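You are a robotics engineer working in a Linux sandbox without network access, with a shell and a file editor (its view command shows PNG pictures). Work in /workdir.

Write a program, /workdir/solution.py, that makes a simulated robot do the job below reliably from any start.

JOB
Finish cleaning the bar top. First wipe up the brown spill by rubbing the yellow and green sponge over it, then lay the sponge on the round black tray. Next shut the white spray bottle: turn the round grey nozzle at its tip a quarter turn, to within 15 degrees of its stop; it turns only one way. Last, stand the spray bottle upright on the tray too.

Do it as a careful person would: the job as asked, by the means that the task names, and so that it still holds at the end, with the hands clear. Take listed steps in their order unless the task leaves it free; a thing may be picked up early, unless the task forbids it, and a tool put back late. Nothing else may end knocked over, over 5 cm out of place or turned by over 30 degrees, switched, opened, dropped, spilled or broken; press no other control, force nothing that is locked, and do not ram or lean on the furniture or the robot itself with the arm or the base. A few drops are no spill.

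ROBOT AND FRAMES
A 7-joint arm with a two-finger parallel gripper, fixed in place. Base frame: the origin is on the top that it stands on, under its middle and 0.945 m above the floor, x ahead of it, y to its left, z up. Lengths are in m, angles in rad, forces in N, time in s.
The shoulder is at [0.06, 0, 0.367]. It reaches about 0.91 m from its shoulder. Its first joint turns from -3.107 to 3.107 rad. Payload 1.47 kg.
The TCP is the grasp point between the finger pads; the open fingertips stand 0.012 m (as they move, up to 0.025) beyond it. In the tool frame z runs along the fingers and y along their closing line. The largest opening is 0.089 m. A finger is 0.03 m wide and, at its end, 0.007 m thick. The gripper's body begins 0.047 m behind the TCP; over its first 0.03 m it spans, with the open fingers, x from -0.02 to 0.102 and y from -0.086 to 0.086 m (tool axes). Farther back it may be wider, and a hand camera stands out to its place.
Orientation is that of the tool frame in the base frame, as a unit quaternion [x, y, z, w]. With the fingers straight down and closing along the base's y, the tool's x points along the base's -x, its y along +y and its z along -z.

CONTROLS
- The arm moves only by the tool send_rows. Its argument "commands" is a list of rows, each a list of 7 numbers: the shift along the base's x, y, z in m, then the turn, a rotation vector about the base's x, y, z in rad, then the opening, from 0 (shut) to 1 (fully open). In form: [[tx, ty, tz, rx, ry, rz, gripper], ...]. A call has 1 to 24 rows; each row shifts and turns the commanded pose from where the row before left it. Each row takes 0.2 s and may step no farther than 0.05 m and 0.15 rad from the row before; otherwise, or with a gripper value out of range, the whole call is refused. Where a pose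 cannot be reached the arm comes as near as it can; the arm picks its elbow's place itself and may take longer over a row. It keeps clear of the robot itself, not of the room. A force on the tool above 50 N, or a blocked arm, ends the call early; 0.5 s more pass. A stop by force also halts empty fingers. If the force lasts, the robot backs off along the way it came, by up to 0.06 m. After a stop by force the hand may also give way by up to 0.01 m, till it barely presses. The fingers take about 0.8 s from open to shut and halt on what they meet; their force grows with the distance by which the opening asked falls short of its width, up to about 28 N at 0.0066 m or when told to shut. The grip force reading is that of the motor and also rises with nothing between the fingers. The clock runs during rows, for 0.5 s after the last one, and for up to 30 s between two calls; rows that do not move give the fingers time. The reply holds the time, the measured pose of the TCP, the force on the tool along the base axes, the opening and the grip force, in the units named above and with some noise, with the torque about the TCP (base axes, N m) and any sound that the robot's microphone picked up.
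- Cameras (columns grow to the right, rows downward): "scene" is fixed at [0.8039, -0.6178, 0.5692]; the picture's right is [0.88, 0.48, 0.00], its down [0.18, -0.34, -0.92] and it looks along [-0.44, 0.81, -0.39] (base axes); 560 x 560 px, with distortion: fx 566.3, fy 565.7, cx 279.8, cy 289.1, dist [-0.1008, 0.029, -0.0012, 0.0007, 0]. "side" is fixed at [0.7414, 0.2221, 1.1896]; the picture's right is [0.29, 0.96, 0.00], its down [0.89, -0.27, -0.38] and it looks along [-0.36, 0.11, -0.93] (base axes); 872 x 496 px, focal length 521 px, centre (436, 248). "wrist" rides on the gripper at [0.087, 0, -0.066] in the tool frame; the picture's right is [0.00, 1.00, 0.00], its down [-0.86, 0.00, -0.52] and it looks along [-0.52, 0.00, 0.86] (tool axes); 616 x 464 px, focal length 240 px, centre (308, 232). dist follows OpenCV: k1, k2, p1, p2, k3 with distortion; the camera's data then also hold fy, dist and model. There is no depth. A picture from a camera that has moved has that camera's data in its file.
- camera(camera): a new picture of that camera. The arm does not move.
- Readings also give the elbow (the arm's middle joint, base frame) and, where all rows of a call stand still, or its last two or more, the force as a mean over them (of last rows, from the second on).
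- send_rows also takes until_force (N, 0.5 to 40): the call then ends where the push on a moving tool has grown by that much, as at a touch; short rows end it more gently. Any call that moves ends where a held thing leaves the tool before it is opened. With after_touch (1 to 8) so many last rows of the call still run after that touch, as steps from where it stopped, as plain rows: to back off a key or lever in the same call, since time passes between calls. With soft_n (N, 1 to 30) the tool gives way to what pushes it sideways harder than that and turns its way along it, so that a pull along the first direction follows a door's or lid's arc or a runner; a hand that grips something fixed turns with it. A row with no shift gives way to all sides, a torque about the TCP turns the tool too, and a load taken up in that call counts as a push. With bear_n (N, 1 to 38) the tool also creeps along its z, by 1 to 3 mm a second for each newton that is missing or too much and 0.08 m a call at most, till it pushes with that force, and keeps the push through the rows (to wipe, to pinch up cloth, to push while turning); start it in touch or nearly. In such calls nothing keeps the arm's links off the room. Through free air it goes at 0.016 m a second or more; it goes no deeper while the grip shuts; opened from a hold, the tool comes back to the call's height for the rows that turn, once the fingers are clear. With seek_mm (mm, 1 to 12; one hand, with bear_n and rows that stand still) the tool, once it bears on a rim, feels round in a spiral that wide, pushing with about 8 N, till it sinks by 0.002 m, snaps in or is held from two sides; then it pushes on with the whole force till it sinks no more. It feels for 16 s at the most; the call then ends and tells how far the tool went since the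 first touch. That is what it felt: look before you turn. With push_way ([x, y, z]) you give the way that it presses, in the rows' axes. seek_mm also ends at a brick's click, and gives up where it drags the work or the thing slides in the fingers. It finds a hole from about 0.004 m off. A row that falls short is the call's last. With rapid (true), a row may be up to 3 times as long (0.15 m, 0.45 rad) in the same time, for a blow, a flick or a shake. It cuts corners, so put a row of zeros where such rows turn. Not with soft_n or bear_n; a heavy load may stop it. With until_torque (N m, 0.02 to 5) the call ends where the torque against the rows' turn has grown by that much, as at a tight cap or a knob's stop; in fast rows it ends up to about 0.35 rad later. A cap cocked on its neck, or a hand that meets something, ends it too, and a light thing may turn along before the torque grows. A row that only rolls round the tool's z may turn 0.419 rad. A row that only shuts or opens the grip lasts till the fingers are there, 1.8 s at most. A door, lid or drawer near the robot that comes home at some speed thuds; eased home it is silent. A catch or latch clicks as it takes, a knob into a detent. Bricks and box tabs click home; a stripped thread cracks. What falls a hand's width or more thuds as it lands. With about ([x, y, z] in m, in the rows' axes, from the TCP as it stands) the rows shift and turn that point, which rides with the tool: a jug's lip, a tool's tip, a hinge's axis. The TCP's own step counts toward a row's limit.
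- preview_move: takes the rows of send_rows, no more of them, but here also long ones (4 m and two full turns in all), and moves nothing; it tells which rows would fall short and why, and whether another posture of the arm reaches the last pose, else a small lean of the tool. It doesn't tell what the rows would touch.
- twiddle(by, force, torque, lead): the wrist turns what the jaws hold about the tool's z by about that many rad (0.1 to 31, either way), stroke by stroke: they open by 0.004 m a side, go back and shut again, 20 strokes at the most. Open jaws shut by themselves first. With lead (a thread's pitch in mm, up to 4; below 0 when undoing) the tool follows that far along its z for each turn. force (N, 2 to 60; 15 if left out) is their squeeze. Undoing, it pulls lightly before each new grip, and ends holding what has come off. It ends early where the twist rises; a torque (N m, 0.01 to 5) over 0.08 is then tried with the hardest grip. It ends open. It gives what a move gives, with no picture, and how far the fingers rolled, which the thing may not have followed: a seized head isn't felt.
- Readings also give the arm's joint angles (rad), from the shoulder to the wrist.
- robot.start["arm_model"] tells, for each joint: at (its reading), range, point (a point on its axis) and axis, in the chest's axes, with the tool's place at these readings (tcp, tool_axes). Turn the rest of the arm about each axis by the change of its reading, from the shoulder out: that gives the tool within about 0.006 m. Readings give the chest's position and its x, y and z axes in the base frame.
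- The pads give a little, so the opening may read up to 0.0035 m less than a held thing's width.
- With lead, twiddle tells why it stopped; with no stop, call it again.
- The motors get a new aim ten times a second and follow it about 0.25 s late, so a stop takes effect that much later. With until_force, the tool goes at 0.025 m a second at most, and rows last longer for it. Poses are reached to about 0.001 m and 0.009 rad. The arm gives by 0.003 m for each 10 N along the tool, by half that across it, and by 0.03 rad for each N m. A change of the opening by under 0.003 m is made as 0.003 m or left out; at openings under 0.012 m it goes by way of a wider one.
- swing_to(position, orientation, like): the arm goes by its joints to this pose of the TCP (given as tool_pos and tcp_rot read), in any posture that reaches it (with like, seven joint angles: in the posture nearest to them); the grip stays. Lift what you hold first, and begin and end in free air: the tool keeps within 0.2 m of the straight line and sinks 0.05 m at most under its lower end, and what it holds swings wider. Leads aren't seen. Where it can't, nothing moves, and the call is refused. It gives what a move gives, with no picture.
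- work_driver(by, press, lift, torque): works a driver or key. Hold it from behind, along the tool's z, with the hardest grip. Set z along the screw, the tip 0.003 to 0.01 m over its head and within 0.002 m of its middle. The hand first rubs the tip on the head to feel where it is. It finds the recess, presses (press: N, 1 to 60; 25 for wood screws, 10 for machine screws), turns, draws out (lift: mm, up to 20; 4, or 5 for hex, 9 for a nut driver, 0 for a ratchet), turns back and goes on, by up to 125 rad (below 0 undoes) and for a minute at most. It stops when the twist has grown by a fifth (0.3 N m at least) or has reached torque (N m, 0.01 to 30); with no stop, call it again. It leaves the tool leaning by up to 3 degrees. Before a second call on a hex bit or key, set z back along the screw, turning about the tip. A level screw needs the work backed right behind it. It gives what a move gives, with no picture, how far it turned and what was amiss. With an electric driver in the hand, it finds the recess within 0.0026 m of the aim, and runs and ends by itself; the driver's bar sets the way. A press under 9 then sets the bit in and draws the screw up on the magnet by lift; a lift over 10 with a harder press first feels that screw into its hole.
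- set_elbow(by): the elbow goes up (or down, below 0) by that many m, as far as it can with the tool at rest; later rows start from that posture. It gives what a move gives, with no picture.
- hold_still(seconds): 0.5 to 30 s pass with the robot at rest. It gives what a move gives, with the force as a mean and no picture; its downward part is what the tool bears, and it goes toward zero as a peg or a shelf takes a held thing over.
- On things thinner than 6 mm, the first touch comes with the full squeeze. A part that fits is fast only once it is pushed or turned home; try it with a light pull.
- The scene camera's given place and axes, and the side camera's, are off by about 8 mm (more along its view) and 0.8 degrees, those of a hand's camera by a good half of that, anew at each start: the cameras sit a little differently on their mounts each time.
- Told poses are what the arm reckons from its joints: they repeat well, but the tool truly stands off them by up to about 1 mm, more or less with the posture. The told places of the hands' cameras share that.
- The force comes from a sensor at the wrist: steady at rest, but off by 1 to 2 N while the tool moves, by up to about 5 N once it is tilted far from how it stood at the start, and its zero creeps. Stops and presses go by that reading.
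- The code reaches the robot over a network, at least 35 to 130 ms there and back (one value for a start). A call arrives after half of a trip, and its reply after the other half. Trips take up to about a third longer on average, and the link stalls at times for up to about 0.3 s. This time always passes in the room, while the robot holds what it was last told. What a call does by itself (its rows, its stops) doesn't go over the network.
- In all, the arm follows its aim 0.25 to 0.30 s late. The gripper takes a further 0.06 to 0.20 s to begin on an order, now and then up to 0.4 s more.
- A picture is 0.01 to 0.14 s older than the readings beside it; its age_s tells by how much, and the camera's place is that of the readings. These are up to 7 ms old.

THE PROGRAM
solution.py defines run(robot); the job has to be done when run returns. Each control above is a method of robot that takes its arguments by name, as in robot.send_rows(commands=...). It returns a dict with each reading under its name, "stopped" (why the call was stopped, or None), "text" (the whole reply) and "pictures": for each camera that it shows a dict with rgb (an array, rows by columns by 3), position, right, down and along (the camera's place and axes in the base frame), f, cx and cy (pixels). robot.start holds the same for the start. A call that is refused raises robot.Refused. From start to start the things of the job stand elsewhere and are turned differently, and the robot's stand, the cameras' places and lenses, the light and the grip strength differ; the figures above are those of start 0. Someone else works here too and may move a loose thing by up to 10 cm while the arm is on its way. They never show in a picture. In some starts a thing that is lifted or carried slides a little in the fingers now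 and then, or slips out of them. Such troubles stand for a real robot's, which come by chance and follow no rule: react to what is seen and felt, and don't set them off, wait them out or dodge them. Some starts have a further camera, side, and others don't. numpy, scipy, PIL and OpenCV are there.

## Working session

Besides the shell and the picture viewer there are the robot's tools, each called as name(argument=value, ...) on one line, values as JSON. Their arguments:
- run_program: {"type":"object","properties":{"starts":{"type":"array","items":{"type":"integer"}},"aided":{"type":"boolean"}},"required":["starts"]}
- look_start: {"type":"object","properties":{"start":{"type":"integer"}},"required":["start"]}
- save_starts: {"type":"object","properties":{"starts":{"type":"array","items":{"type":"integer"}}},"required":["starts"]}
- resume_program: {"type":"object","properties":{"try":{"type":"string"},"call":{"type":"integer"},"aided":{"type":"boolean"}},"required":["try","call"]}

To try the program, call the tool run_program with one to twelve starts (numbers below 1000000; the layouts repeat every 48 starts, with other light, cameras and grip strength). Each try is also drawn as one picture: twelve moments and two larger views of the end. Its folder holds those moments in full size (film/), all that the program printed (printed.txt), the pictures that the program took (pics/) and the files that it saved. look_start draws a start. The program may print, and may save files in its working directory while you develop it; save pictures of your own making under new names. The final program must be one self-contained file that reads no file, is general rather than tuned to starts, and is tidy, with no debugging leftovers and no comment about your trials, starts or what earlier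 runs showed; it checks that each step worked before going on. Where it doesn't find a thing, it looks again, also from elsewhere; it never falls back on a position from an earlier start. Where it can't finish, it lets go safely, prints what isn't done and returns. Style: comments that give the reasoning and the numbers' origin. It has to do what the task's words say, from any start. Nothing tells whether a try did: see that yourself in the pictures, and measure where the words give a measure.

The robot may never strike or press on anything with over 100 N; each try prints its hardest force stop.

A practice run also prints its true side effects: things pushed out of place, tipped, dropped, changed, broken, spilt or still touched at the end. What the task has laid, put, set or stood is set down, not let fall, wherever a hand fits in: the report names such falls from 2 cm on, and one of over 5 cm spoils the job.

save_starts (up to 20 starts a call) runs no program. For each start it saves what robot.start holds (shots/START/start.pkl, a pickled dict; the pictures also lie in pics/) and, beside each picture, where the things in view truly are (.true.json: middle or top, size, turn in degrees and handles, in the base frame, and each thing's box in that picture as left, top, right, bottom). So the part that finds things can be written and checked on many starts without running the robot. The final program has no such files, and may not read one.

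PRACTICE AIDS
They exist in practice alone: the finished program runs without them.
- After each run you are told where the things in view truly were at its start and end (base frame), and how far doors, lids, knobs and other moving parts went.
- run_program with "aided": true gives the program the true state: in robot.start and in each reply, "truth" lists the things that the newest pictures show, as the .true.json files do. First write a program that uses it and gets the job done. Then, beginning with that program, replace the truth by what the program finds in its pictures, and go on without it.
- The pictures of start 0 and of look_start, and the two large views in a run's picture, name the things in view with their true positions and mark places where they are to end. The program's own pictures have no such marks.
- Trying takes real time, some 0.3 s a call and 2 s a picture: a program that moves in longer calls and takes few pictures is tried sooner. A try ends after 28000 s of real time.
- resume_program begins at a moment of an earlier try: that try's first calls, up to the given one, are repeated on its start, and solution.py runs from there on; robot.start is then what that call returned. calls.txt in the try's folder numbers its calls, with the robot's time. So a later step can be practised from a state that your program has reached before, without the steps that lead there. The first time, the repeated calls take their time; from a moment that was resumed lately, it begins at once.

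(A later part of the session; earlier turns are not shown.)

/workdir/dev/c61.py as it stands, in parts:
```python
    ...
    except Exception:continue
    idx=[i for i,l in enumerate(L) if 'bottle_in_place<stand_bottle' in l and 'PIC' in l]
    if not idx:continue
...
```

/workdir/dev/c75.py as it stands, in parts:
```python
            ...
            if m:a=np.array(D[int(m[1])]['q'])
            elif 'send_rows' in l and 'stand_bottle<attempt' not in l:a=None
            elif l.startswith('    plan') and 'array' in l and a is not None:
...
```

```bash
cd /workdir; sed -n '261,360p' runs/028_start211/spy.txt | cut -c1-200 | sed 's/<attempt//; s/<stand_bottle//'
```

```text
    plan stand_bottle 1848 (442, 0.023, array([-2.628, -0.851,  2.83 ,  1.468,  0.724,  2.029, -2.805])) 3.2s
210 stand_bottle send_rows t 329.3 [0.2751, 0.2935, 0.3855] F [0.0, 0.7, 0.2] M [-0.08, 0.02, -0.06] gap 0.0576 0.1   
211 stand_bottle swing_to t 331.0 [0.301, 0.221, 0.4236] F [-0.2, 0.8, 0.0] M [-0.11, -0.02, -0.01] gap 0.0576 0.0 dq 0.018  
212 stand_bottle swing_to t 333.2 [0.3266, 0.2406, 0.3803] F [-0.3, 0.5, 0.2] M [-0.07, -0.07, 0.05] gap 0.0576 0.0 dq 0.001  
213 stand_bottle swing_to t 334.7 [0.4236, 0.2509, 0.272] F [-0.1, 0.3, -0.1] M [-0.06, -0.03, 0.05] gap 0.0576 0.1 dq 0.013  
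214 stand_bottle swing_to t 335.9 [0.4028, 0.2498, 0.2066] F [-0.5, 0.9, 0.1] M [-0.08, -0.07, 0.11] gap 0.0576 0.2 dq 0.008  
215 stand_bottle send_rows t 336.7 [0.4032, 0.2501, 0.2069] F [0.0, 0.9, 0.2] M [-0.08, -0.05, 0.13] gap 0.0576 0.1   
216 bottle_in_place hold_still t 337.8 [0.403, 0.2501, 0.2067] F [-0.1, 0.8, 0.1] M [-0.07, -0.04, 0.1] gap 0.0576 0.0   
217 bottle_in_place PIC 41 rss 518 peak 557
    match 0.69
218 stand_bottle hold_still t 339.5 [0.403, 0.2501, 0.2068] F [-0.3, 0.8, 0.2] M [-0.07, -0.06, 0.11] gap 0.0576 0.1   
219 stand_bottle send_rows t 341.9 [0.3393, 0.2693, 0.1821] F [-0.3, 0.8, 0.0] M [-0.07, -0.05, 0.11] gap 0.0576 0.0   
220 stand_bottle send_rows t 342.7 [0.3401, 0.269, 0.1868] F [-0.2, 0.9, 0.0] M [-0.07, -0.04, 0.12] gap 0.0576 0.1   
221 stand_bottle send_rows t 343.9 [0.3401, 0.2691, 0.1867] F [-0.1, 0.8, 0.2] M [-0.07, -0.05, 0.1] gap 0.0456 0.0   
222 stand_bottle send_rows t 344.7 [0.3403, 0.269, 0.1915] F [-0.4, 0.7, -0.2] M [-0.05, -0.01, 0.09] gap 0.0456 0.2   
223 stand_bottle send_rows t 345.9 [0.3402, 0.2691, 0.1914] F [-0.3, 0.8, -0.2] M [-0.05, -0.01, 0.09] gap 0.0388 0.1   
224 stand_bottle send_rows t 347.3 [0.3402, 0.2689, 0.1914] F [-0.3, 0.0, 0.0] M [-0.02, -0.04, 0.15] gap 0.0348 27.6   
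      TRUTH moved spray bottle [0.329, 0.274, 0.135] -> [0.328, 0.273, 0.181] 2
225 carry_bottle send_rows t 348.9 [0.3392, 0.2692, 0.2384] F [-0.4, 1.0, -7.9] M [-0.1, -0.13, 0.13] gap 0.0344 27.3   
    hangs True lean [ 0.023  0.009 -0.   ] load 8.1 2
      TRUTH moved spray bottle [0.328, 0.273, 0.181] -> [0.363, 0.272, 0.182] 2
226 carry_bottle send_rows t 350.7 [0.373, 0.2648, 0.2394] F [-0.8, 1.1, -8.1] M [-0.07, -0.11, 0.06] gap 0.0344 28.1   
    hangs True lean [-0.087  0.024 -0.029] load 8.3 2
227 slide<carry_bottle hold_still t 351.7 [0.3736, 0.2646, 0.2388] F [-0.4, 0.9, -7.7] M [-0.12, -0.15, 0.08] gap 0.0344 27.5   
228 slide<carry_bottle PIC 42 rss 518 peak 557
    slid 0.009
      TRUTH moved spray bottle [0.363, 0.272, 0.182] -> [0.363, 0.272, 0.191] 2
229 carry_bottle send_rows t 352.9 [0.3731, 0.2648, 0.248] F [-0.5, 1.0, -7.9] M [-0.1, -0.13, 0.08] gap 0.0344 27.6   
      TRUTH moved spray bottle [0.363, 0.272, 0.191] -> [0.397, 0.271, 0.191] 2
230 carry_bottle send_rows t 354.5 [0.4056, 0.2616, 0.2481] F [-0.2, 1.2, -7.7] M [-0.15, -0.11, 0.1] gap 0.0344 27.8   
    hangs True lean [ 0.046 -0.056  0.006] load 7.9 2
231 slide<carry_bottle hold_still t 355.5 [0.4053, 0.2616, 0.2478] F [-0.3, 1.0, -7.8] M [-0.14, -0.12, 0.07] gap 0.0344 27.7   
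232 slide<carry_bottle PIC 43 rss 518 peak 557
    slid 0.009
      TRUTH moved spray bottle [0.397, 0.271, 0.191] -> [0.431, 0.269, 0.191] 2
233 carry_bottle send_rows t 357.5 [0.4367, 0.258, 0.2478] F [-0.3, 1.2, -7.7] M [-0.16, -0.1, 0.02] gap 0.034 27.7   
    hangs True lean [-0.09  -0.003 -0.006] load 7.9 2
234 slide<carry_bottle hold_still t 358.5 [0.4367, 0.2581, 0.2478] F [-0.4, 1.2, -7.7] M [-0.17, -0.11, 0.01] gap 0.034 27.6   
235 slide<carry_bottle PIC 44 rss 518 peak 557
    slid 0.009
      TRUTH moved spray bottle [0.431, 0.269, 0.19] -> [0.466, 0.267, 0.19] 2
236 carry_bottle send_rows t 360.6 [0.4681, 0.2546, 0.2477] F [-0.1, 1.2, -7.6] M [-0.19, -0.06, 0.0] gap 0.034 28.4   
    hangs True lean [-0.02  -0.011  0.005] load 7.8 2
237 slide<carry_bottle hold_still t 361.6 [0.4681, 0.2548, 0.2477] F [0.0, 1.2, -7.6] M [-0.19, -0.05, 0.01] gap 0.034 28.3   
238 slide<carry_bottle PIC 45 rss 518 peak 557
    slid 0.009
      TRUTH moved spray bottle [0.466, 0.268, 0.19] -> [0.5, 0.266, 0.191] 2
239 carry_bottle send_rows t 364.3 [0.4998, 0.2537, 0.2483] F [-0.3, 1.2, -7.8] M [-0.17, -0.02, -0.09] gap 0.034 28.1   
    hangs True lean [-0.091  0.03   0.022] load 8.0 2
240 slide<carry_bottle hold_still t 365.4 [0.4997, 0.2538, 0.2483] F [-0.4, 1.1, -7.8] M [-0.15, -0.03, -0.1] gap 0.034 28.1   
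241 slide<carry_bottle PIC 46 rss 518 peak 557
    slid 0.009
      TRUTH moved spray bottle [0.5, 0.267, 0.191] -> [0.536, 0.264, 0.191] 2
242 carry_bottle send_rows t 367.3 [0.5316, 0.2526, 0.2483] F [-0.1, 1.2, -7.8] M [-0.15, 0.03, -0.12] gap 0.034 27.4   
    hangs True lean [-0.025  0.017  0.022] load 8.0 2
      TRUTH moved spray bottle [0.536, 0.264, 0.191] -> [0.569, 0.263, 0.189] 2
243 carry_bottle send_rows t 368.9 [0.5627, 0.2522, 0.2468] F [-0.3, 1.2, -7.4] M [-0.16, 0.08, -0.17] gap 0.034 28.1   
    hangs True lean [-0.049 -0.026  0.016] load 7.6 2
      TRUTH moved spray bottle [0.569, 0.263, 0.189] -> [0.604, 0.26, 0.191] 2
244 carry_bottle send_rows t 370.5 [0.5947, 0.2511, 0.2485] F [-0.3, 1.1, -7.7] M [-0.12, 0.1, -0.2] gap 0.0336 28.6   
    hangs True lean [-0.03   0.024  0.008] load 7.9 2
245 lower<let_go hold_still t 372.1 [0.5946, 0.251, 0.2485] F [-0.1, 0.8, -7.8] M [-0.11, 0.1, -0.16] gap 0.0336 27.5   
      TRUTH moved spray bottle [0.604, 0.26, 0.191] -> [0.604, 0.26, 0.14] 2
246 lower<let_go send_rows t 377.6 [0.5947, 0.2517, 0.1976] F [-0.6, 1.3, -3.4] M [-0.04, 0.08, -0.15] gap 0.0336 28.2  stopped in row 22: the force on the tool changed by as much as was 
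247 lower<let_go hold_still t 379.2 [0.5948, 0.2517, 0.1977] F [-0.6, 1.4, -3.9] M [-0.05, 0.09, -0.18] gap 0.0336 28.0   
248 leave_neck<let_go send_rows t 380.4 [0.5948, 0.2519, 0.1987] F [-1.1, 1.9, 3.3] M [0.08, 0.08, -0.15] gap 0.0396 1.1   
249 leave_neck<let_go hold_still t 381.4 [0.5945, 0.2518, 0.1979] F [-0.9, 2.1, 2.2] M [0.02, 0.08, -0.16] gap 0.0396 0.6   
250 leave_neck<let_go PIC 47 rss 518 peak 557
    refit [-0.    -0.002 -0.001]
251 leave_neck<let_go send_rows t 382.4 [0.5949, 0.2515, 0.1967] F [-1.0, 2.4, 2.6] M [-0.02, 0.12, -0.19] gap 0.0396 0.9   
252 leave_neck<let_go send_rows t 383.6 [0.5946, 0.2515, 0.195] F [-1.0, 2.0, 0.2] M [-0.06, 0.1, -0.18] gap 0.0456 0.2   
253 leave_neck<let_go hold_still t 384.7 [0.5949, 0.2516, 0.1953] F [-0.7, 1.9, 0.1] M [-0.04, 0.1, -0.15] gap 0.0456 0.4   
254 leave_neck<let_go PIC 48 rss 518 peak 557
    refit [ 0.    -0.005  0.   ]
255 leave_neck<let_go send_rows t 385.9 [0.5948, 0.2517, 0.1916] F [-0.7, 2.4, 2.3] M [0.01, 0.11, -0.17] gap 0.046 1.3   
256 leave_neck<let_go send_rows t 387.3 [0.5956, 0.2511, 0.1902] F [-0.1, 1.1, 0.1] M [-0.04, 0.04, -0.2] gap 0.058 0.0   
257 leave_neck<let_go hold_still t 388.3 [0.5956, 0.2511, 0.1902] F [0.0, 1.2, 0.1] M [-0.03, 0.04, -0.2] gap 0.058 0.1   
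258 leave_neck<let_go PIC 49 rss 518 peak 557
    refit [ 0.    -0.008  0.001]
259 leave_neck<let_go send_rows t 389.5 [0.5902, 0.2585, 0.1863] F [0.0, 1.0, 0.5] M [-0.07, 0.08, -0.18] gap 0.058 0.1   
260 leave_neck<let_go send_rows t 391.1 [0.5887, 0.2577, 0.186] F [0.1, 1.1, 0.2] M [-0.04, 0.07, -0.16] gap 0.058 0.1   
261 leave_neck<let_go send_rows t 392.9 [0.5683, 0.2384, 0.1961] F [0.1, 1.1, 0.2] M [-0.04, 0.07, -0.18] gap 0.058 0.1   
262 leave_neck<let_go hold_still t 394.5 [0.5685, 0.2385, 0.1961] F [0.2, 1.1, 0.3] M [-0.05, 0.08, -0.17] gap 0.058 0.1   
263 let_go send_rows t 396.2 [0.5406, 0.2129, 0.2104] F [-0.1, 0.8, 0.5] M [-0.06, 0.09, -0.18] gap 0.058 0.0   
    plan look_from 192 (78, 0.055, array([-2.17 , -0.361,  1.814,  1.821,  1.042,  1.452, -1.932])) 0.2s
264 look_from<overview<see_tray swing_to t 397.7 [0.5019, 0.2144, 0.1724] F [0.2, 1.0, 0.5] M [-0.09, 0.09, -0.13] gap 0.058 0.1 dq 0.015  
265 look_from<overview<see_tray swing_to t 399.7 [0.4254, 0.3492, 0.2956] F [0.0, 1.0, 0.2] M [-0.05, 0.02, -0.08] gap 0.058 0.1 dq 0.001  
266 look_from<overview<see_tray swing_to t 401.7 [0.5934, 0.0503, 0.3901] F [-0.1, 1.0, 0.5] M [-0.14, 0.0, -0.06] gap 0.058 0.0 dq 0.003  
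268 look_from<overview<see_tray PIC 50 rss 516 peak 557
    plan look_from 192 (63, 0.055, array([-2.058, -0.839,  1.78 ,  1.032,  0.828,  1.777, -2.057])) 0.2s
269 look_from<overview<see_tray swing_to t 405.0 [0.6202, 0.138, 0.4306] F [-0.5, 1.1, 0.6] M [-0.17, -0.06, -0.04] gap 0.058 0.0 dq 0.002  
270 look_from<overview<see_tray swing_to t 406.3 [0.6091, 0.2494, 0.4306] F [0.2, 1.3, 0.0] M [-0.17, 0.02, -0.01] gap 0.058 0.1 dq 0.002  
272 look_from<overview<see_tray PIC 51 rss 516 peak 557
    find_tray (array([0.634, 0.208, 0.   ]), 0.0, 'flat')
    find_sponge (array([0.674, 0.144, 0.004]), 21.8, 'flat')
    find_bottle (array([0.599, 0.266, 0.004]), 181.4, 'flat')
The spill is wiped up, the nozzle is shut, and sponge and bottle are on the tray.
END rss 516 peak 557
```

View /workdir/runs/028_start211/film.png

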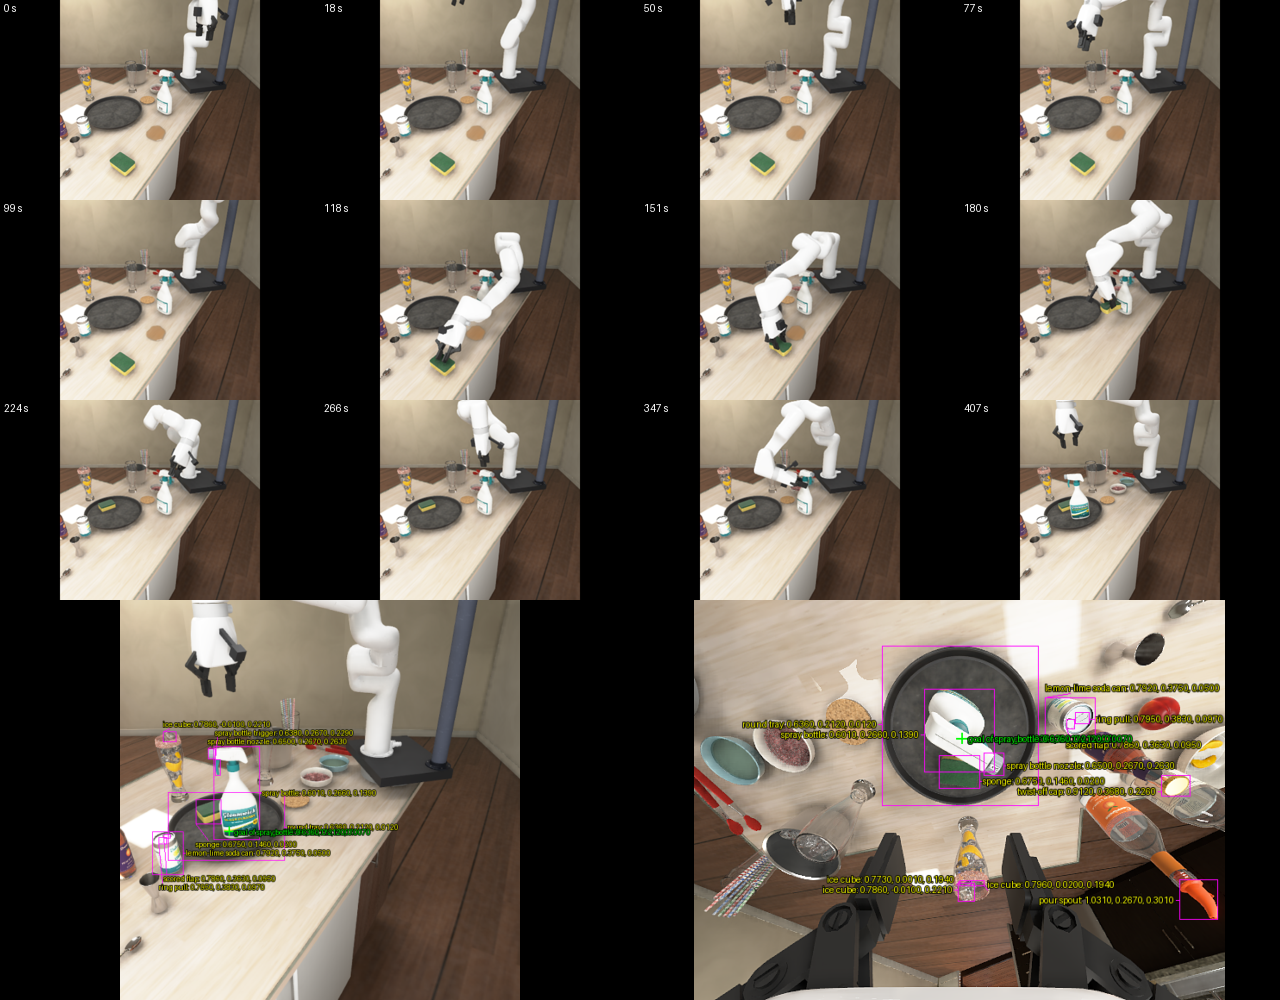

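```bash
cd /workdir/dev; cat p00_head.py p30_view.py p31_find.py
```

```text
"""Wipe up the spill, lay the sponge on the tray, shut the spray bottle's nozzle
and stand the bottle on the tray.

Everything is found with the hand camera, which is first calibrated on its own
pictures. All else on the bar is mapped as an obstacle, and each grip is chosen
together with the arm's whole path that follows from it.
"""
from contextlib import suppress
from functools import cached_property, partial
from itertools import combinations, cycle, product
from typing import NamedTuple

import cv2
import numpy as np
from scipy import ndimage, optimize
from scipy.spatial import ConvexHull
from scipy.spatial.transform import Rotation

# ---------------------------------------------------------------- pictures

BODY_EDGE = np.array([0.022, 0, -0.047])     # the gripper's body fills the picture below this
FAR = 3.0
BURNT = 249                                  # from here on, allowing for grain, a channel is clipped
COLUMN_BALLS = [(z * EZ, COLUMN_RADIUS) for z in np.arange(0.12, 0.41, 0.04)]


def ramp(values, zero, one):
    return np.clip((values - zero) / (one - zero), 0, 1)


def box_corners(low, high):
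    return np.array(list(product(*zip(low, high))), float)


def tamed(misses, scale):
    """Residuals whose squares grow only logarithmically, so that outliers count little."""
    return np.sign(misses) * scale * np.sqrt(np.log1p((misses / scale) ** 2))


class Mount:
    """How the hand camera really sits: a shift and a turn, in its own axes, from
    its told pose. They are a few millimetres and half a degree, too much for the
    0.014 m long nozzle, so they are measured from the survey's pictures."""

    SPREAD = np.array([0.005] * 3 + [0.008] * 3)

    def __init__(self):
        self.error = np.zeros(6)
        self.bar_colour = np.full(3, 215.0)

    @staticmethod
    def correct(origin, axes, error):
        return origin + axes @ error[:3], axes @ Rotation.from_rotvec(error[3:]).as_matrix()

    def calibrate(self, views):
        """Make the rays to matching spots of any two pictures meet. Most spots
        are wood grain, whose rays must also meet on the bar top, at z = 0."""
        pairs = []
        self.balance(views)
        for i, j in combinations(range(len(views)), 2):
            (rays_i, looks_i), (rays_j, looks_j) = views[i].spots, views[j].spots
            if min(len(rays_i), len(rays_j)) > 1:
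                pairs += [(i, j, *rays_i[m.queryIdx], *rays_j[m.trainIdx])
                          for m, second in cv2.BFMatcher().knnMatch(looks_i, looks_j, k=2)
                          if m.distance < 0.75 * second.distance]
        if len(pairs) < 60:
            return False
        pairs = np.array(pairs)
        i, j = pairs[:, :2].astype(int).T
        told = [np.array([view.told[k] for view in views]) for k in (0, 1)]

        def misses(error):
            """By how many pixels each pair's rays miss each other, and the bar top."""
            origin, axes = self.correct(*told, error)
            a, b, base = apply(axes[i], pairs[:, 2:5]), apply(axes[j], pairs[:, 5:]), origin[j] - origin[i]
            normal = np.cross(a, b)
            sine = np.linalg.norm(normal, axis=1) + 1e-9
            far_a, far_b = ((np.cross(base, v) * normal).sum(1) / sine ** 2 for v in (b, a))
            far = np.hypot(far_a, far_b) + 0.1
            height = (origin[i, 2] + far_a * a[:, 2] + origin[j, 2] + far_b * b[:, 2]) / 2
            return views[0].f / far * np.array([(base * normal).sum(1) / sine, height * sine])

        # From afar a shift looks much like a turn; the near fingertips tell them apart,
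        # provided that they are found side by side, about where they are told to be.
        self.error = np.zeros(6)
        fingers = self.finger_misses(views)
        off = fingers(self.error)
        weight = 5 * (abs(off).max() < 30 and abs(off[0] - off[2]) < 6)
        for gate in (8, 3, 1.2):                 # pairs that miss by more pixels are left out
            good = abs(misses(self.error)) < gate
            good[1] &= good[0]
            self.error = optimize.least_squares(
                lambda e: np.concatenate([tamed(misses(e)[good], gate / 5),
                                          0.3 * e / self.SPREAD, weight * fingers(e)]),
                self.error, x_scale=self.SPREAD).x
        return good[0].sum() > 60 and (abs(self.error) < 5 * self.SPREAD).all()

    def balance(self, views):
        """The pale bar top, which is the brightest fifth of the pictures, is the
        yardstick for all colours, whatever the light. Where it is burnt out, its
        hue is taken from the brightest pixels that are not."""
        def brightest(pixels):
            return np.median(pixels[pixels.sum(1) >= np.percentile(pixels.sum(1), 80)], 0)

        pixels = np.concatenate([view.rgb[view.open][::7] for view in views]).astype(float)
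        hue = brightest(pixels[pixels.max(1) < BURNT])
        self.bar_colour = hue * (brightest(pixels) / hue).max()

    def finger_misses(self, views):
        """A function of the error: by how many pixels the model's fingertips miss
        the top and the inner corner of their outlines. In the brightest of all
        pictures, pixel by pixel, only the black fingers stay dark."""
        fine = 4
        bright = np.max([view.rgb for view in views], 0).mean(-1, dtype=np.float32)
        bright = cv2.resize(cv2.GaussianBlur(bright, (0, 0), 0.7), None, fx=fine, fy=fine)
        half, tip = views[0].gap / 2, fingertip(views[0].gap)
        marks, seen = [], []
        for side in (-1, 1):
            marks += [(0.0133, side * (half + 0.004), tip), (-0.0133, side * (half + 0.001), tip)]
            pos, rot = views[0].tool
            u, v = np.round(fine * views[0].project(pos + rot @ [0, side * half, tip - 0.008])).astype(int)
            window = bright[v - 55 * fine:v + 40 * fine, u - 45 * fine:u + 45 * fine]
            dark, light = np.percentile(window, 10), np.median(window[:10 * fine])
            blobs, _ = ndimage.label(window <= dark + 0.3 * (light - dark))
            finger = blobs == 1 + np.bincount(blobs.ravel())[1:].argmax()
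            top = (finger.sum(1) > 6 * fine).argmax()
            inner = np.nonzero(finger.sum(0) > 2 * fine)[0][::side][:1].sum()
            seen += [(v + top + 0.5) / fine - 55.5, (u + inner + 0.5) / fine - 45.5]
        seen = (np.array(seen) - views[0].centre[[1, 0, 1, 0]]) / views[0].f
        told = np.mean([(view.tool[0] + np.array(marks) @ view.tool[1].T - view.told[0]) @ view.told[1]
                        for view in views], 0)

        def misses(error):
            origin, axes = self.correct(np.zeros(3), np.eye(3), error)
            own = (told - origin) @ axes
            return views[0].f * (own[range(4), [1, 0, 1, 0]] / own[:, 2] - seen)

        return misses


class View:
    """One picture from the hand camera."""

    def __init__(self, picture, mount, tool, gap, robot_balls):
        self.rgb, self.mount = picture["rgb"], mount
        self.tool, self.gap, self.robot_balls = tool, gap, robot_balls
        self.f, self.centre = picture["f"], np.array([picture["cx"], picture["cy"]]) - 0.5
        axes = np.column_stack([picture[name] for name in ("right", "down", "along")])
        self.told = np.array(picture["position"], float), Rotation.from_matrix(axes).as_matrix()
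        self.shape = self.rgb.shape[:2]

    @property
    def pose(self):
        return self.mount.correct(*self.told, self.mount.error)

    def own_rays(self, pixels):
        flat = (np.asarray(pixels, float) - self.centre) / self.f
        return unit(np.concatenate([flat, np.ones_like(flat[..., :1])], -1))

    def project(self, points):
        origin, axes = self.pose
        own = (points - origin) @ axes
        return self.centre + self.f * own[..., :2] / np.maximum(own[..., 2:], 1e-3)

    def onto(self, pixels, height):
        """Where the pixels' rays meet a level plane."""
        origin, axes = self.pose
        rays = self.own_rays(pixels) @ axes.T
        return origin + rays * (height - origin[2]) / np.minimum(rays[..., 2:], -1e-3)

    def read(self, image, points, outside=0):
        """The image's values where these points appear."""
        pixels = np.clip(self.project(points), -9, 9999).astype(np.float32)
        table = np.zeros((-(-pixels[..., 0].size // 1000) * 1000, 2), np.float32)
        table[:pixels[..., 0].size] = pixels.reshape(-1, 2)
        values = cv2.remap(np.asarray(image, np.float32), table.reshape(-1, 1000, 2), None,
                           cv2.INTER_LINEAR, borderValue=(outside,) * 3)
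        return values.reshape(-1, *image.shape[2:])[:pixels[..., 0].size].reshape(points.shape[:-1] + image.shape[2:])

    def level_picture(self, image, grid, height):
        """The same for a whole level grid, raised to this height; but much faster."""
        origin, axes = self.pose
        first = grid[0, 0]
        own = np.array([grid[0, 1] - first, grid[1, 0] - first, first + height * EZ - origin]) @ axes
        lens = np.array([[self.f, 0, self.centre[0]], [0, self.f, self.centre[1]], [0, 0, 1]])
        return cv2.warpPerspective(image, lens @ own.T, grid.shape[1::-1],
                                   flags=cv2.INTER_LINEAR | cv2.WARP_INVERSE_MAP)

    @cached_property
    def free_depth(self):
        """How far each pixel sees before it meets the robot; FAR where it does not."""
        rays = self.own_rays(np.stack(np.indices(self.shape)[::-1], -1)).astype(np.float32)
        origin, axes = self.told
        depth = np.full(self.shape, FAR, np.float32)
        depth[int(self.project(self.tool[0] + self.tool[1] @ BODY_EDGE)[1]):] = 0
        for centre, radius in [*zip(*self.robot_balls), *COLUMN_BALLS]:
            own = (centre - origin) @ axes
            distance = np.linalg.norm(own)
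            if distance > 0.03:
                behind = rays @ (own / distance).astype(np.float32) > np.sqrt(1 - ((radius + 0.004) / distance) ** 2)
                depth[behind] = np.minimum(depth[behind], distance - radius)
        for box in (PLATE, ([*POLE - 0.03, 0.1], [*POLE + 0.03, 0.5])):
            outline = box_corners(*box)
            if ((outline - origin) @ axes[:, 2]).min() > 0.02:
                hull = cv2.convexHull(self.project(outline).astype(np.int32))
                behind = cv2.fillConvexPoly(np.zeros(self.shape, np.uint8), hull, 1) > 0
                depth[behind] = np.minimum(depth[behind], box_distance(origin, *box))
        return depth

    @cached_property
    def open(self):
        """The pixels that show no part of the robot."""
        return self.free_depth == FAR

    def shows(self, points):
        """Which points are in the picture, and not behind the robot."""
        return self.read(self.free_depth, points) > np.linalg.norm(points - self.pose[0], axis=-1)

    @cached_property
    def tints(self):
        """Lightness, log(green / red) and log(blue / green), against the bar top."""
        colour = (self.rgb / self.mount.bar_colour).astype(np.float32)
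        # A burnt-out channel is brighter than it reads; it gets the brightest one's value.
        colour = np.where(self.rgb < BURNT, colour, colour.max(-1, keepdims=True))
        red, green, blue = np.moveaxis(cv2.GaussianBlur(colour, (0, 0), 0.6) + 0.02, -1, 0)
        a, b = np.log(green / red), np.log(blue / green)
        # Brown loses its red first, which is then judged from its blue.
        brownish = (self.rgb[..., 0] >= BURNT) & (self.rgb[..., 1] < BURNT) & (b > -0.35)
        return green.copy(), np.where(brownish, np.minimum(a, 0.7 * b), a), b

    # The colours, each from 0 to 1. In the two tints the bar and all that is white,
    # grey or black lie at (0, 0) to (0.1, 0.1), the scourer near (0.5, -0.25), the
    # foam (-0.05, -0.5), the collar (0.8, 0.07), the spill (-0.17, -0.24), and the
    # floor (-0.2, -0.12) at a lightness of 0.3. The limits lie between these.

    @property
    def green(self):
        _, a, b = self.tints
        return ramp(a, 0.12, 0.3) * ramp(b, -0.04, -0.11)

    @property
    def yellow(self):
        _, a, b = self.tints
        return ramp(a - 0.8 * b, 0.1, 0.22) * ramp(b, -0.12, -0.25) * (1 - self.green)

    @cached_property
    def teal(self):
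        light, a, b = self.tints
        return ramp(a, 0.17, 0.35) * ramp(b, -0.1, -0.04) * ramp(light, 0.06, 0.1)

    @property
    def brown(self):
        light, a, b = self.tints
        return (ramp(b, -0.07, -0.15) * ramp(a, -0.04, -0.1) * ramp(a, -0.36, -0.28)
                * ramp(light, 0.4, 0.5) * (1 - self.yellow))

    @cached_property
    def white(self):
        light, a, b = self.tints
        return ramp(light, 0.35, 0.5) * ramp(np.hypot(a - 0.05, b - 0.05), 0.27, 0.17)

    @property
    def black(self):
        light, a, b = self.tints
        return ramp(light, 0.72, 0.58) * ramp(a + b, -0.14, -0.04) * ramp(a, 0.28, 0.2)

    @property
    def floor(self):
        light, a, b = self.tints
        return (light < 0.6) & (a + b < -0.05) & (a > -0.45) & (b > -0.4)

    @cached_property
    def past_fingers(self):
        """The open pixels, and those round the black fingers that are pale or coloured."""
        by_fingers = (self.free_depth > 0) & (self.free_depth < 0.13)
        return self.open | by_fingers & ((self.tints[0] > 0.65) | (self.green + self.yellow > 0.5))

    @cached_property
    def edge_layers(self):
        light, a, b = self.tints
        return np.dstack([np.log(light), a, b, self.teal])

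    @cached_property
    def spots(self):
        """Rays to distinctive spots, and what each looks like."""
        grey = cv2.convertScaleAbs(cv2.cvtColor(self.rgb, cv2.COLOR_RGB2GRAY),
                                   alpha=max(1, 210 / self.mount.bar_colour[1]))
        sift = cv2.SIFT_create(1500, contrastThreshold=0.012, enable_precise_upscale=True)
        spots, looks = sift.detectAndCompute(grey, self.open.astype(np.uint8))
        return self.own_rays(np.reshape([spot.pt for spot in spots], (-1, 2))), looks

# ---------------------------------------------------------------- finding things

def level_grid(height, step, middle=(0.45, 0), half=(0.7, 1.0)):
    """Points on a level plane; by default over all that is in reach."""
    x, y = (m + np.arange(-h, h + step / 2, step) for m, h in zip(middle[:2], half))
    return np.stack(np.broadcast_arrays(x[:, None], y, height), -1)


def votes(views, colour, points):
    """For each point: the sum of this colour over the views, and how many see it."""
    seen = [view.shows(points).astype(np.float32) for view in views]
    return (sum(view.read(getattr(view, colour), points) * s for view, s in zip(views, seen)), sum(seen))


def find_tray(views, near=None):
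    """The place where a black disc of the tray's size fits best, with none round it."""
    step = 0.004
    grid = level_grid(TRAY_RIM, step) if near is None else level_grid(TRAY_RIM, step, near.place, (0.36, 0.36))
    black, seen = votes(views, "black", grid)
    radius = level_distance(level_grid(0, step, (0, 0), (0.2, 0.2)), 0)
    inside, round_it = ramp(radius, TRAY_RADIUS + step / 2, TRAY_RADIUS - step / 2), radius < 0.2
    share = np.minimum(seen, 1) * (2 * black / np.maximum(seen, 1e-6) - 1)
    score = cv2.filter2D(share, -1, (2 * inside - 1) * round_it, borderType=cv2.BORDER_CONSTANT)
    if near is not None:
        # Where too little of the rim shows, the tray is taken to have stayed.
        score -= 1500 * level_distance(grid, near.place)
    place = grid.reshape(-1, 3)[score.argmax()] * [1, 1, 0]
    distance = level_distance(grid, place)
    within, ring = distance < TRAY_RADIUS, abs(distance - TRAY_RADIUS - 0.015) < 0.008
    if (np.minimum(seen, 1)[within].mean() > (0.6 if near is None else 0.15)
            and black[within].sum() > 0.6 * seen[within].sum() and black[ring].sum() <= 0.4 * seen[ring].sum()):
        return Thing(place)
    return None


def find_spill(views):
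    """Points all over the spill: the smoothest brown patch with pale bar top round
    it. The cork coaster has its colour and size, but is more speckled than wood."""
    step = 0.003
    grid = level_grid(0, step)
    brown, seen = votes(views, "brown", grid)
    patches, _ = ndimage.label(ndimage.binary_opening(brown > np.maximum(0.4 * seen, 1.3), iterations=2))
    grains = [abs(cv2.GaussianBlur(view.tints[0], (0, 0), 0.7) / cv2.GaussianBlur(view.tints[0], (0, 0), 2) - 1)
              for view in views]
    best, least = None, np.inf
    for k in 1 + np.nonzero(np.bincount(patches.ravel())[1:] * step ** 2 > 0.0025)[0]:
        patch = ndimage.binary_fill_holes(patches == k)
        inner = grid[ndimage.binary_erosion(patch, iterations=4)]
        ring = grid[abs(ndimage.distance_transform_edt(~patch) * step - 0.025) < 0.008]
        speckles = []
        for view, grain in zip(views, grains):
            pale = ring[view.read((view.tints[0] > 0.8) & view.open, ring) > 0.99]
            if len(inner) and view.read(view.brown * view.open, inner).mean() > 0.85 and len(pale) > len(ring) / 2:
                speckles.append([np.median(view.read(grain, points)) for points in (inner, pale)])
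        if len(speckles) > 1:
            own, wood = np.median(speckles, 0)
            # Wood's grain is about 0.005, cork's 0.01 to 0.02; burnt-out wood shows none.
            if own < min(least, 1.3 * max(wood, 0.005)):
                best, least = grid[patch], own
    return best


def spill_remains(views, spill):
    """The points round the former spill that are brown in any view (a lamp's
    glare can hide them in another), and the share of it that the views show."""
    step = 0.002
    grid = level_grid(0, step, spill.mean(0), np.ptp(spill, axis=0) / 2 + 0.03)
    brown, seen = np.zeros(grid.shape[:2], bool), np.zeros(len(spill), bool)
    for view in views:
        clear = view.open & ~ndimage.binary_dilation(view.green + view.yellow > 0.5, iterations=4)
        brown |= view.read(view.brown * clear, grid) > 0.5
        seen |= view.read(clear, spill) > 0.5
    return grid[ndimage.binary_opening(brown, np.ones((2, 2)))], seen.mean()


def sponge_skin(step=0.003):
    """Points on the sponge about its middle, their normals times area, and which are green."""
    points, normals = [], []
    for axis, side in product(range(3), (-1, 1)):
        counts = np.where(np.arange(3) == axis, 1, np.round(SPONGE / step)).astype(int)
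        face = ((np.indices(counts).reshape(3, -1).T + 0.5) / counts - 0.5) * SPONGE
        face[:, axis] = side * SPONGE[axis] / 2
        points.append(face)
        normals.append(0 * face + side * np.eye(3)[axis] * SPONGE.prod() / SPONGE[axis] / len(face))
    points = np.concatenate(points)
    return points, np.concatenate(normals), points[:, 2] > SPONGE[2] / 2 - SCOURER


def find_sponge(views, tray=None, rests=tuple(SPONGE_RESTS)):
    """The pose in which the sponge's model covers the most green and yellow
    pixels and the fewest others."""
    skin, normals, is_green = sponge_skin()
    # Red: what a green point earns; green: what a yellow one earns; blue: seen at all.
    gains = [(np.dstack([v.green, v.yellow]) @ np.float32([[2, 1.2, 0], [1.2, 2, 0]]) + np.float32([-1, -1, 1]))
             * v.past_fingers[..., None] for v in views]

    def thing(x, rest):
        on_tray = tray is not None and level_distance(x[:2], tray.place[:2]) < TRAY_FLAT
        return Thing(np.array([x[0], x[1], TRAY_FLOOR * on_tray]), x[2], rest)

    def cover(x, rest, used):
        """Pixels matched less pixels missed, pixels seen, and pixels in all."""
        own = SPONGE_RESTS[rest].T
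        points = thing(x, rest).to_base(skin @ own + sponge_size(rest)[2] / 2 * EZ)
        facing, sums = normals @ own @ turn(EZ, x[2]).T, np.zeros(3)
        for k in used:
            rays = views[k].pose[0] - points
            area = np.maximum((rays * facing).sum(1), 0) * views[k].f ** 2 / (rays ** 2).sum(1) ** 1.5
            gain = views[k].read(gains[k], points)
            sums += area @ np.where(is_green, gain[:, 0], gain[:, 1]), area @ gain[:, 2], area.sum()
        return sums

    guesses = []
    for view in views:
        blobs, count = ndimage.label(ndimage.binary_opening((view.green + view.yellow > 0.5) & view.past_fingers))
        for k in 1 + np.nonzero(np.bincount(blobs.ravel())[1:] > 100)[0]:
            place = view.onto(np.argwhere(blobs == k).mean(0)[::-1], 0.025)
            size = (blobs == k).sum() * (np.linalg.norm(place - view.pose[0]) / view.f) ** 2
            if (0.0012 < size < 0.04 and level_distance(place, 0) < 1.2
                    and all(level_distance(place, other) > 0.025 for other in guesses)):
                guesses.append(place)
    trials = []
    for place, rest in product(guesses, rests):
        used = [k for k, view in enumerate(views) if view.read(np.ones(view.shape), place[None])[0]]
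        turns = np.arange(0, 2 * np.pi if rest in ("side", "end") else np.pi, np.pi / 8)
        score, yaw = max((cover(np.array([*place[:2], yaw]), rest, used)[0], yaw) for yaw in turns)
        trials.append((score, np.array([*place[:2], yaw]), rest, used))
    best, most = None, 0
    for _, x, rest, used in sorted(trials, key=lambda trial: -trial[0])[:5]:
        x = optimize.minimize(lambda x: -cover(x, rest, used)[0], x, method="Nelder-Mead", options=dict(
            initial_simplex=x + np.vstack([np.zeros(3), np.diag([0.012, 0.012, 0.3])]), xatol=5e-4, fatol=1)).x
        score, seen, whole = cover(x, rest, used)
        if score > max(most, 0.55 * seen) and seen > 0.3 * whole:
            best, most = thing(x, rest), score
    return best
```

```bash
cd /workdir/dev; cat p32_bottle.py p33_map.py
```

```text
# ---------------------------------------------------------------- seeing the bottle

def rod(axis, middle, radius, ends):
    """Corners of a cylinder along x or z."""
    ring = radius * heading(np.arange(20) * np.pi / 10)
    ring = ring if axis is EZ else ring[:, [2, 0, 1]]
    return np.concatenate([middle + ring + end * axis for end in ends])


def slab(outline, half_width, bevel):
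    """Corners of a flat part with this side outline (x, z) and bevelled edges, given in mm."""
    outline = np.array(outline)
    inner = outline - bevel * np.sign(outline - outline.mean(0))
    return np.array([(x, side * y, z) for side in (-1, 1)
                     for ring, y in ((outline, half_width - bevel), (inner, half_width)) for x, z in ring]) / 1000


WHITE, GREY, TEAL = 1, 2, 3
# The bottle's upper half as convex parts, traced from rectified close views.
BOTTLE_PARTS = [(colour, corners, ConvexHull(corners).equations) for colour, corners in (
    (GREY, rod(EX, NOZZLE_Z * EZ, NOZZLE_RADIUS, (NOZZLE_TIP, NOZZLE_ROOT))),
    (WHITE, slab([(-43, 247.3), (-43, 268.8), (18.5, 267), (30.5, 260), (37, 236), (-10, 237)], 12, 2)),
    (WHITE, slab([(14, 238), (35, 244), (38.5, 230), (33, 227)], 12, 1)),
    (TEAL, rod(EZ, 0, 0.0102, (0.226, 0.24))),
    (TEAL, rod(EZ, 0, 0.0158, (0.209, 0.226))),
    (TEAL, slab([(-39.7, 246), (-31.5, 244), (-38.5, 222), (-45.5, 222)], 6.5, 1)),
    (TEAL, slab([(-45.5, 222), (-38.5, 222), (-38.5, 201.5), (-42.8, 201.5)], 6.5, 1)),
    (WHITE, rod(EZ, 0, 0.0135, (0.18, 0.209))))]


def bottle_colours(view, bottle, pixels):
    """The colour of the model that each pixel's ray meets first, or 0."""
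    origin, axes = view.pose
    start, rays = bottle.to_own(origin), view.own_rays(pixels) @ axes.T @ turn(EZ, bottle.yaw)
    colours, nearest = np.zeros(len(rays), int), np.full(len(rays), np.inf)
    for colour, _, planes in BOTTLE_PARTS:
        rate = rays @ planes[:, :3].T + 1e-12
        far = -(planes[:, :3] @ start + planes[:, 3]) / rate
        enters, leaves = np.where(rate < 0, far, 0).max(1), np.where(rate > 0, far, np.inf).min(1)
        hit = (enters < leaves) & (enters < nearest)
        colours[hit], nearest[hit] = colour, enters[hit]
    return colours


def bottle_edges(view, bottle):
    """Points on the model's outlines that this view should show (bottle's frame),
    their outward normals in the picture, and the colours inside and outside."""
    points, normals, own = [], [], []
    for colour, corners, _ in BOTTLE_PARTS:
        pixels = view.project(bottle.to_base(corners))
        hull = cv2.convexHull(pixels.astype(np.float32), returnPoints=False)[:, 0]
        hull = np.append(hull, hull[0])
        sides = np.diff(pixels[hull], axis=0)
        length = np.concatenate([[0], np.linalg.norm(sides, axis=1).cumsum()])
        at = np.arange(0.5, length[-1], max(2.5, length[-1] / 100))
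        points.append(np.column_stack([np.interp(at, length, c) for c in corners[hull].T]))
        normals.append(unit(sides[np.searchsorted(length, at) - 1, ::-1] * [1, -1]))
        own += [colour] * len(at)
    points, normals = np.concatenate(points), np.concatenate(normals)
    pixels = view.project(bottle.to_base(points))
    inside, outside = (bottle_colours(view, bottle, pixels + side * normals) for side in (-0.5, 0.5))
    shown = (inside == own) & (outside != own) & (points[:, 2] > NECK_Z - 0.003) & view.shows(bottle.to_base(points))
    return points[shown], normals[shown], inside[shown], outside[shown]


def edge_strengths(view, pixels, normals, inside, outside, offsets):
    """How much like the model's edge the picture looks, from 0 to 1, at these
    offsets along each normal: a change of teal the right way round where the
    model has one, else any step in lightness or tint."""
    line = pixels[:, None] + offsets[:, None] * normals[:, None]
    within, beyond = (cv2.remap(view.edge_layers, (line + side * normals[:, None]).astype(np.float32), None,
                                cv2.INTER_LINEAR, borderMode=cv2.BORDER_REPLICATE) for side in (-1, 1))
    step = within - beyond
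    teal = ((inside == TEAL) * 1.0 - (outside == TEAL))[:, None]
    plain = np.linalg.norm(step[..., :3], axis=-1)
    return np.where(teal != 0, np.clip(teal * step[..., 3], 0, 1) ** 0.5 * plain / (plain + 0.15),
                    plain / (plain + 0.1))


def align_bottle(views, bottle, reach, count, ways=(EX, EY)):
    """The pose within `reach` metres along two ways (and as far round, at the nozzle)
    whose outlines lie best on the pictures' edges, and the sum of their strengths."""
    def moved(by):
        return Thing(bottle.place + by[:2] @ ways, bottle.yaw + by[2] / 0.045)

    moves = np.array(list(product(np.linspace(-reach, reach, count), repeat=3)))
    total = np.zeros(len(moves))
    for view in views:
        points, normals, inside, outside = bottle_edges(view, bottle)
        if len(points):
            pixels = view.project(bottle.to_base(points))
            rates = [((view.project(moved(by).to_base(points)) - pixels) * normals).sum(1) / 1e-4
                     for by in 1e-4 * np.eye(3)]
            shifts = np.round(4 * moves @ rates).astype(int)
            most = abs(shifts).max()
            table = edge_strengths(view, pixels, normals, inside, outside, np.arange(-most, most + 1) / 4)
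            # A coarse search must not step over an edge.
            table = ndimage.maximum_filter1d(table, 1 + 2 * int(0.5 * most / count), axis=1)
            total += table[np.arange(len(points)), shifts + most].sum(1)
    best = (total * (1 - 0.02 * np.linalg.norm(moves / reach, axis=1))).argmax()
    return moved(moves[best]), total[best]


def as_seen(view, bottle):
    """The pose shifted across the line of sight, by up to 0.004 m, to suit this one
    view. That takes out what is left of the errors of the camera and the arm."""
    ways = tool_frame(bottle.place + NOZZLE_Z * EZ - view.pose[0], view.pose[1][:, 0]).T[:2]
    for reach in (0.003, 0.001):
        bottle, _ = align_bottle([view], bottle, reach, 9, ways)
    return bottle


def bottle_match(views, bottle):
    """How well the pictures bear a pose out: the mean strength of its edges, marked
    down where too little of its teal is teal, or of its white is white. A true pose
    scores 0.6 to 0.8, chance edges about 0.3."""
    strengths, shares = [], {TEAL: [], WHITE: []}
    for view in views:
        points, normals, inside, outside = bottle_edges(view, bottle)
        if len(points):
            pixels = view.project(bottle.to_base(points))
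            strengths += list(edge_strengths(view, pixels, normals, inside, outside, np.linspace(-1, 1, 5)).max(1))
            broad = bottle_colours(view, bottle, pixels - 3.5 * normals) == inside
            for colour, image in ((TEAL, view.teal), (WHITE, view.white)):
                deeper = (pixels - 1.5 * normals)[broad & (inside == colour)]
                shares[colour] += list(ndimage.map_coordinates(image, deeper.T[::-1], order=1))
    if len(strengths) < 60:
        return 0.0
    return np.mean(strengths) * np.prod([min(1, np.mean(share) / 0.6) for share in shares.values() if len(share) > 8])


def fit_bottle(views, guess):
    """The bottle's exact pose, if it stands within about 0.015 m of the guess."""
    for reach, count in ((0.012, 13), (0.004, 9), (0.0012, 9)):
        guess, _ = align_bottle(views, guess, reach, count)
    return guess if bottle_match(views, guess) > 0.5 else None


def find_bottle(views, guess=None):
    """Look for teal at the collar's height, where the views agree on it, and try
    the model there in all headings. The label, a can and a dish are teal too."""
    grid = (level_grid(COLLAR_Z + guess.place[2], 0.004, guess.place, (0.2, 0.2)) if guess
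            else level_grid(COLLAR_Z, 0.004))
    teal = ndimage.gaussian_filter(votes(views, "teal", grid)[0], 2)
    peaks = np.argwhere((teal == ndimage.maximum_filter(teal, 7)) & (teal > 0.25 * teal.max()) & (teal > 0.1))
    starts = [(guess, views)] if guess else []
    for i, j in sorted(peaks, key=lambda p: -teal[tuple(p)])[:8]:
        round_it = grid[max(i - 4, 0):i + 5, max(j - 4, 0):j + 5]
        used = sorted(views, key=lambda v: -(v.read(v.teal, round_it) * v.shows(round_it)).sum())[:4]
        # The peak lies on the collar, or is drawn towards the trigger.
        trials = [align_bottle(used, Thing(grid[i, j] - COLLAR_Z * EZ + back * heading(yaw), yaw), 0.012, 7)
                  for yaw, back in product(np.arange(20) * np.pi / 10, (0, 0.022))]
        starts += [(start, used) for start, _ in sorted(trials, key=lambda trial: -trial[1])[:3]]
    fits = [(fit_bottle(used, start), used) for start, used in starts]
    return max((fit for fit in fits if fit[0]), key=lambda fit: bottle_match(fit[1], fit[0]), default=[None])[0]


def nozzle_scores(views, bottle):
    """How well the views bear out each angle, in degrees from 0 (shut) to 90
    (open). The grey nozzle has two white labels, 28 degrees wide and a quarter
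    turn apart: OFF is on top when it is shut, SPRAY when it is open. Each edge
    of theirs that is in sight counts for an angle if it is there, else against."""
    round_it = np.arange(-150, 151)               # from the top towards +y
    normals = heading(np.radians(round_it))[:, [2, 1, 0]]
    along = np.linspace(NOZZLE_TIP + 0.002, NOZZLE_ROOT - 0.003, 12)[:, None, None] * EX
    angles, scores = np.arange(91), np.zeros(91)
    for view in views:
        points = as_seen(view, bottle).to_base(along + NOZZLE_Z * EZ + (NOZZLE_RADIUS + 0.0005) * normals)
        facing = (unit(view.pose[0] - points[6]) * (normals @ turn(EZ, bottle.yaw).T)).sum(1)
        weight = ndimage.minimum_filter1d(ramp(facing, 0.25, 0.6) * view.shows(points[6]), 17)
        light = np.percentile(view.read(view.edge_layers[..., 0], points), 70, axis=0)
        light = ndimage.uniform_filter1d(light, 9)
        rise = np.roll(light, -7) - np.roll(light, 7)
        for middle, side in product((0, 90), (-1, 1)):
            edge = middle - angles + 14 * side - round_it[0]
            scores += weight[edge] * (np.tanh(-side * rise[edge] / 0.2) - 0.35)
    return scores


# ---------------------------------------------------------------- mapping the rest

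def bare_margins(view, tray):
    """For each pixel, how many pixels away the nearest one is that does not show
    bare bar top, spill, tray, floor or robot. Clear glass and polished steel take on
    these colours, but give themselves away by their edges."""
    light, a, b = view.tints
    even = cv2.morphologyEx(light, cv2.MORPH_GRADIENT, np.ones((3, 3))) < 0.12 * (light + 0.3)
    below = view.onto(np.stack(np.indices(view.shape)[::-1], -1), TRAY_RIM)
    pale = (light > 0.55) & (abs(a) < 0.17) & (abs(b) < 0.2) | (view.brown > 0.3)
    black_behind = (level_distance(below, tray.place) < TRAY_RADIUS) | ~view.open
    dark = black_behind & (view.black > 0.5) | view.floor
    return ndimage.distance_transform_edt((pale | dark) & even).astype(np.float32)


def near(mask, distance):
    """The cells of the map within this distance of a marked one."""
    return ndimage.distance_transform_edt(~mask) * Room.GRID_STEP <= distance


def group_sizes(mask):
    """For each marked cell, how many hang together with it."""
    groups, _ = ndimage.label(mask, np.ones((3, 3, 3)))
    return np.bincount(groups.ravel())[groups]


def find_rims(views):
    """Middles and radii of the rims of glasses. Of a clear glass little else shows, but
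    its rim is a thin dark line that all views put on the same level circle."""
    step = 0.003
    grid = level_grid(0, step)
    radius = level_distance(level_grid(0, step, (0, 0), (0.06, 0.06)), 0)
    lines = []
    for view in views:
        dark = cv2.morphologyEx(view.edge_layers[..., 0], cv2.MORPH_BLACKHAT, np.ones((5, 5)))
        lines.append(np.dstack([cv2.dilate(ramp(dark, 0.03, 0.12), np.ones((2, 2))) * view.open, view.open]))
    best, size = np.zeros(grid.shape[:2]), np.zeros((*grid.shape[:2], 2))
    for height in np.arange(0.08, 0.3, 0.006):
        total = sum(view.level_picture(line, grid, height) for view, line in zip(views, lines))
        share = total[..., 0] / (total[..., 1] + 1)      # one view alone proves little
        for r in np.arange(0.028, 0.051, step):
            on, beside = ramp(abs(radius - r), step, 0), ramp(abs(abs(radius - r) - 0.008), step, 0)
            score = cv2.filter2D(share, -1, on / on.sum() - beside / beside.sum())
            size[score > best] = height, r
            best = np.maximum(best, score)
    # A rim scores 0.4 to 0.6, lines that meet by chance up to 0.3.
    peaks = (best == ndimage.maximum_filter(best, 9)) & (best > 0.32)
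    return [(place + height * EZ, r) for place, (height, r) in zip(grid[peaks], size[peaks])]


def map_clutter(views, room, spill):
    """A grid of distances to the other things on the bar. A cell is empty if a
    view looks through it at a bare surface. Of the rest, those count that rise
    from a footprint, and those above one that account for what nothing else in
    the pictures does, like the rim of a clear glass."""
    step = Room.GRID_STEP
    cells = Room.GRID_LOW + step * np.stack(np.indices((*Room.GRID_SHAPE[:2], int(TALLEST / step))), -1)
    ground = cells[:, :, 0] + 0.006 * EZ
    margins = [bare_margins(view, room.tray) for view in views]
    floor, seen = votes(views, "floor", ground)
    bare = sum((view.read(margin, ground) > 1.5) & view.shows(ground) for view, margin in zip(views, margins))
    known = ((room.bottle_distance(ground + 0.05 * EZ) < 0.015) | (room.sponge_distance(ground) < 0.025)
             | (level_distance(ground, room.tray.place) < TRAY_RADIUS + 0.018)
             | (box_distance(ground, *PLATE) < 0.015))
    known[tuple(np.round((spill - Room.GRID_LOW)[:, :2] / step).astype(int).T)] = True
    footprint = ndimage.gaussian_filter(np.where(known, 0, 1 - bare / np.maximum(seen, 1)), 1) > 0.5

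    def emptied(view, margin, points):
        half_cell = 0.7 * step * view.f / np.linalg.norm(points - view.pose[0], axis=-1)
        return (view.read(margin, points) > half_cell) & view.shows(points)

    against = np.repeat(2 * known[..., None], cells.shape[2], -1)
    for view, margin in zip(views, margins):
        left = against <= 1
        against[left] += emptied(view, margin, cells[left])
    solid, layer, footed = np.zeros(against.shape, bool), footprint, near(footprint, 0.03)
    for k in range(1, solid.shape[2]):
        # Things widen upwards by one in three at most.
        layer = solid[..., k] = (layer if k % 3 else near(layer, step)) & footed & (against[..., k] == 0)
    solid[solid] = room.bottle_distance(cells[solid]) > 0.02

    # The bar's own edge looks like a footprint, but has no glass above it.
    inland = ~near(ndimage.binary_opening(floor > 0.7 * seen + 0.1, iterations=3), 0.07)
    loose = (against <= 1) & ~solid & inland[..., None]
    loose[loose] = room.bottle_distance(cells[loose]) > 0.03
    looks, support = 0, -2 * against[loose]
    for view, margin in zip(views, margins):
        drawn = np.zeros(view.shape, bool)
        pixels = np.round(view.project(cells[solid | known[..., None] & (cells[..., 2] < 0.035)])).astype(int)
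        drawn[tuple(pixels[((pixels >= 0) & (pixels < view.shape[::-1])).all(1)].T[::-1])] = True
        unexplained = view.open & (ndimage.distance_transform_edt(~drawn) > 4)
        support += (view.read(unexplained, cells[loose]) > 0.5) & ~emptied(view, margin, cells[loose])
        looks += view.shows(cells[loose])
    loose[loose] = support >= np.where(footed[np.nonzero(loose)[:2]], np.clip(looks - 1, 2, 3), 4)
    # Rays that cross by chance leave a few cells; high up, near the camera, some dozens.
    loose &= group_sizes(loose) >= 8
    solid |= loose & ((group_sizes(loose | solid) >= 40) | (cells[..., 2] < 0.2))

    height = (solid * cells[..., 2]).max(-1, keepdims=True)
    for middle, radius in find_rims(views):
        if room.bottle_distance(middle) > 0.02:
            within = level_distance(ground, middle) < radius + 0.005      # the bowl may bulge
            height[within] = np.maximum(height[within], middle[2])
    # Pale tops come out up to 0.02 m too low. What is lower than the sponge is left out.
    filled = (step * np.arange(Room.GRID_SHAPE[2]) <= height + 0.021) & (height > 0.035)
    return step * ndimage.distance_transform_edt(~filled).astype(np.float32)
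```

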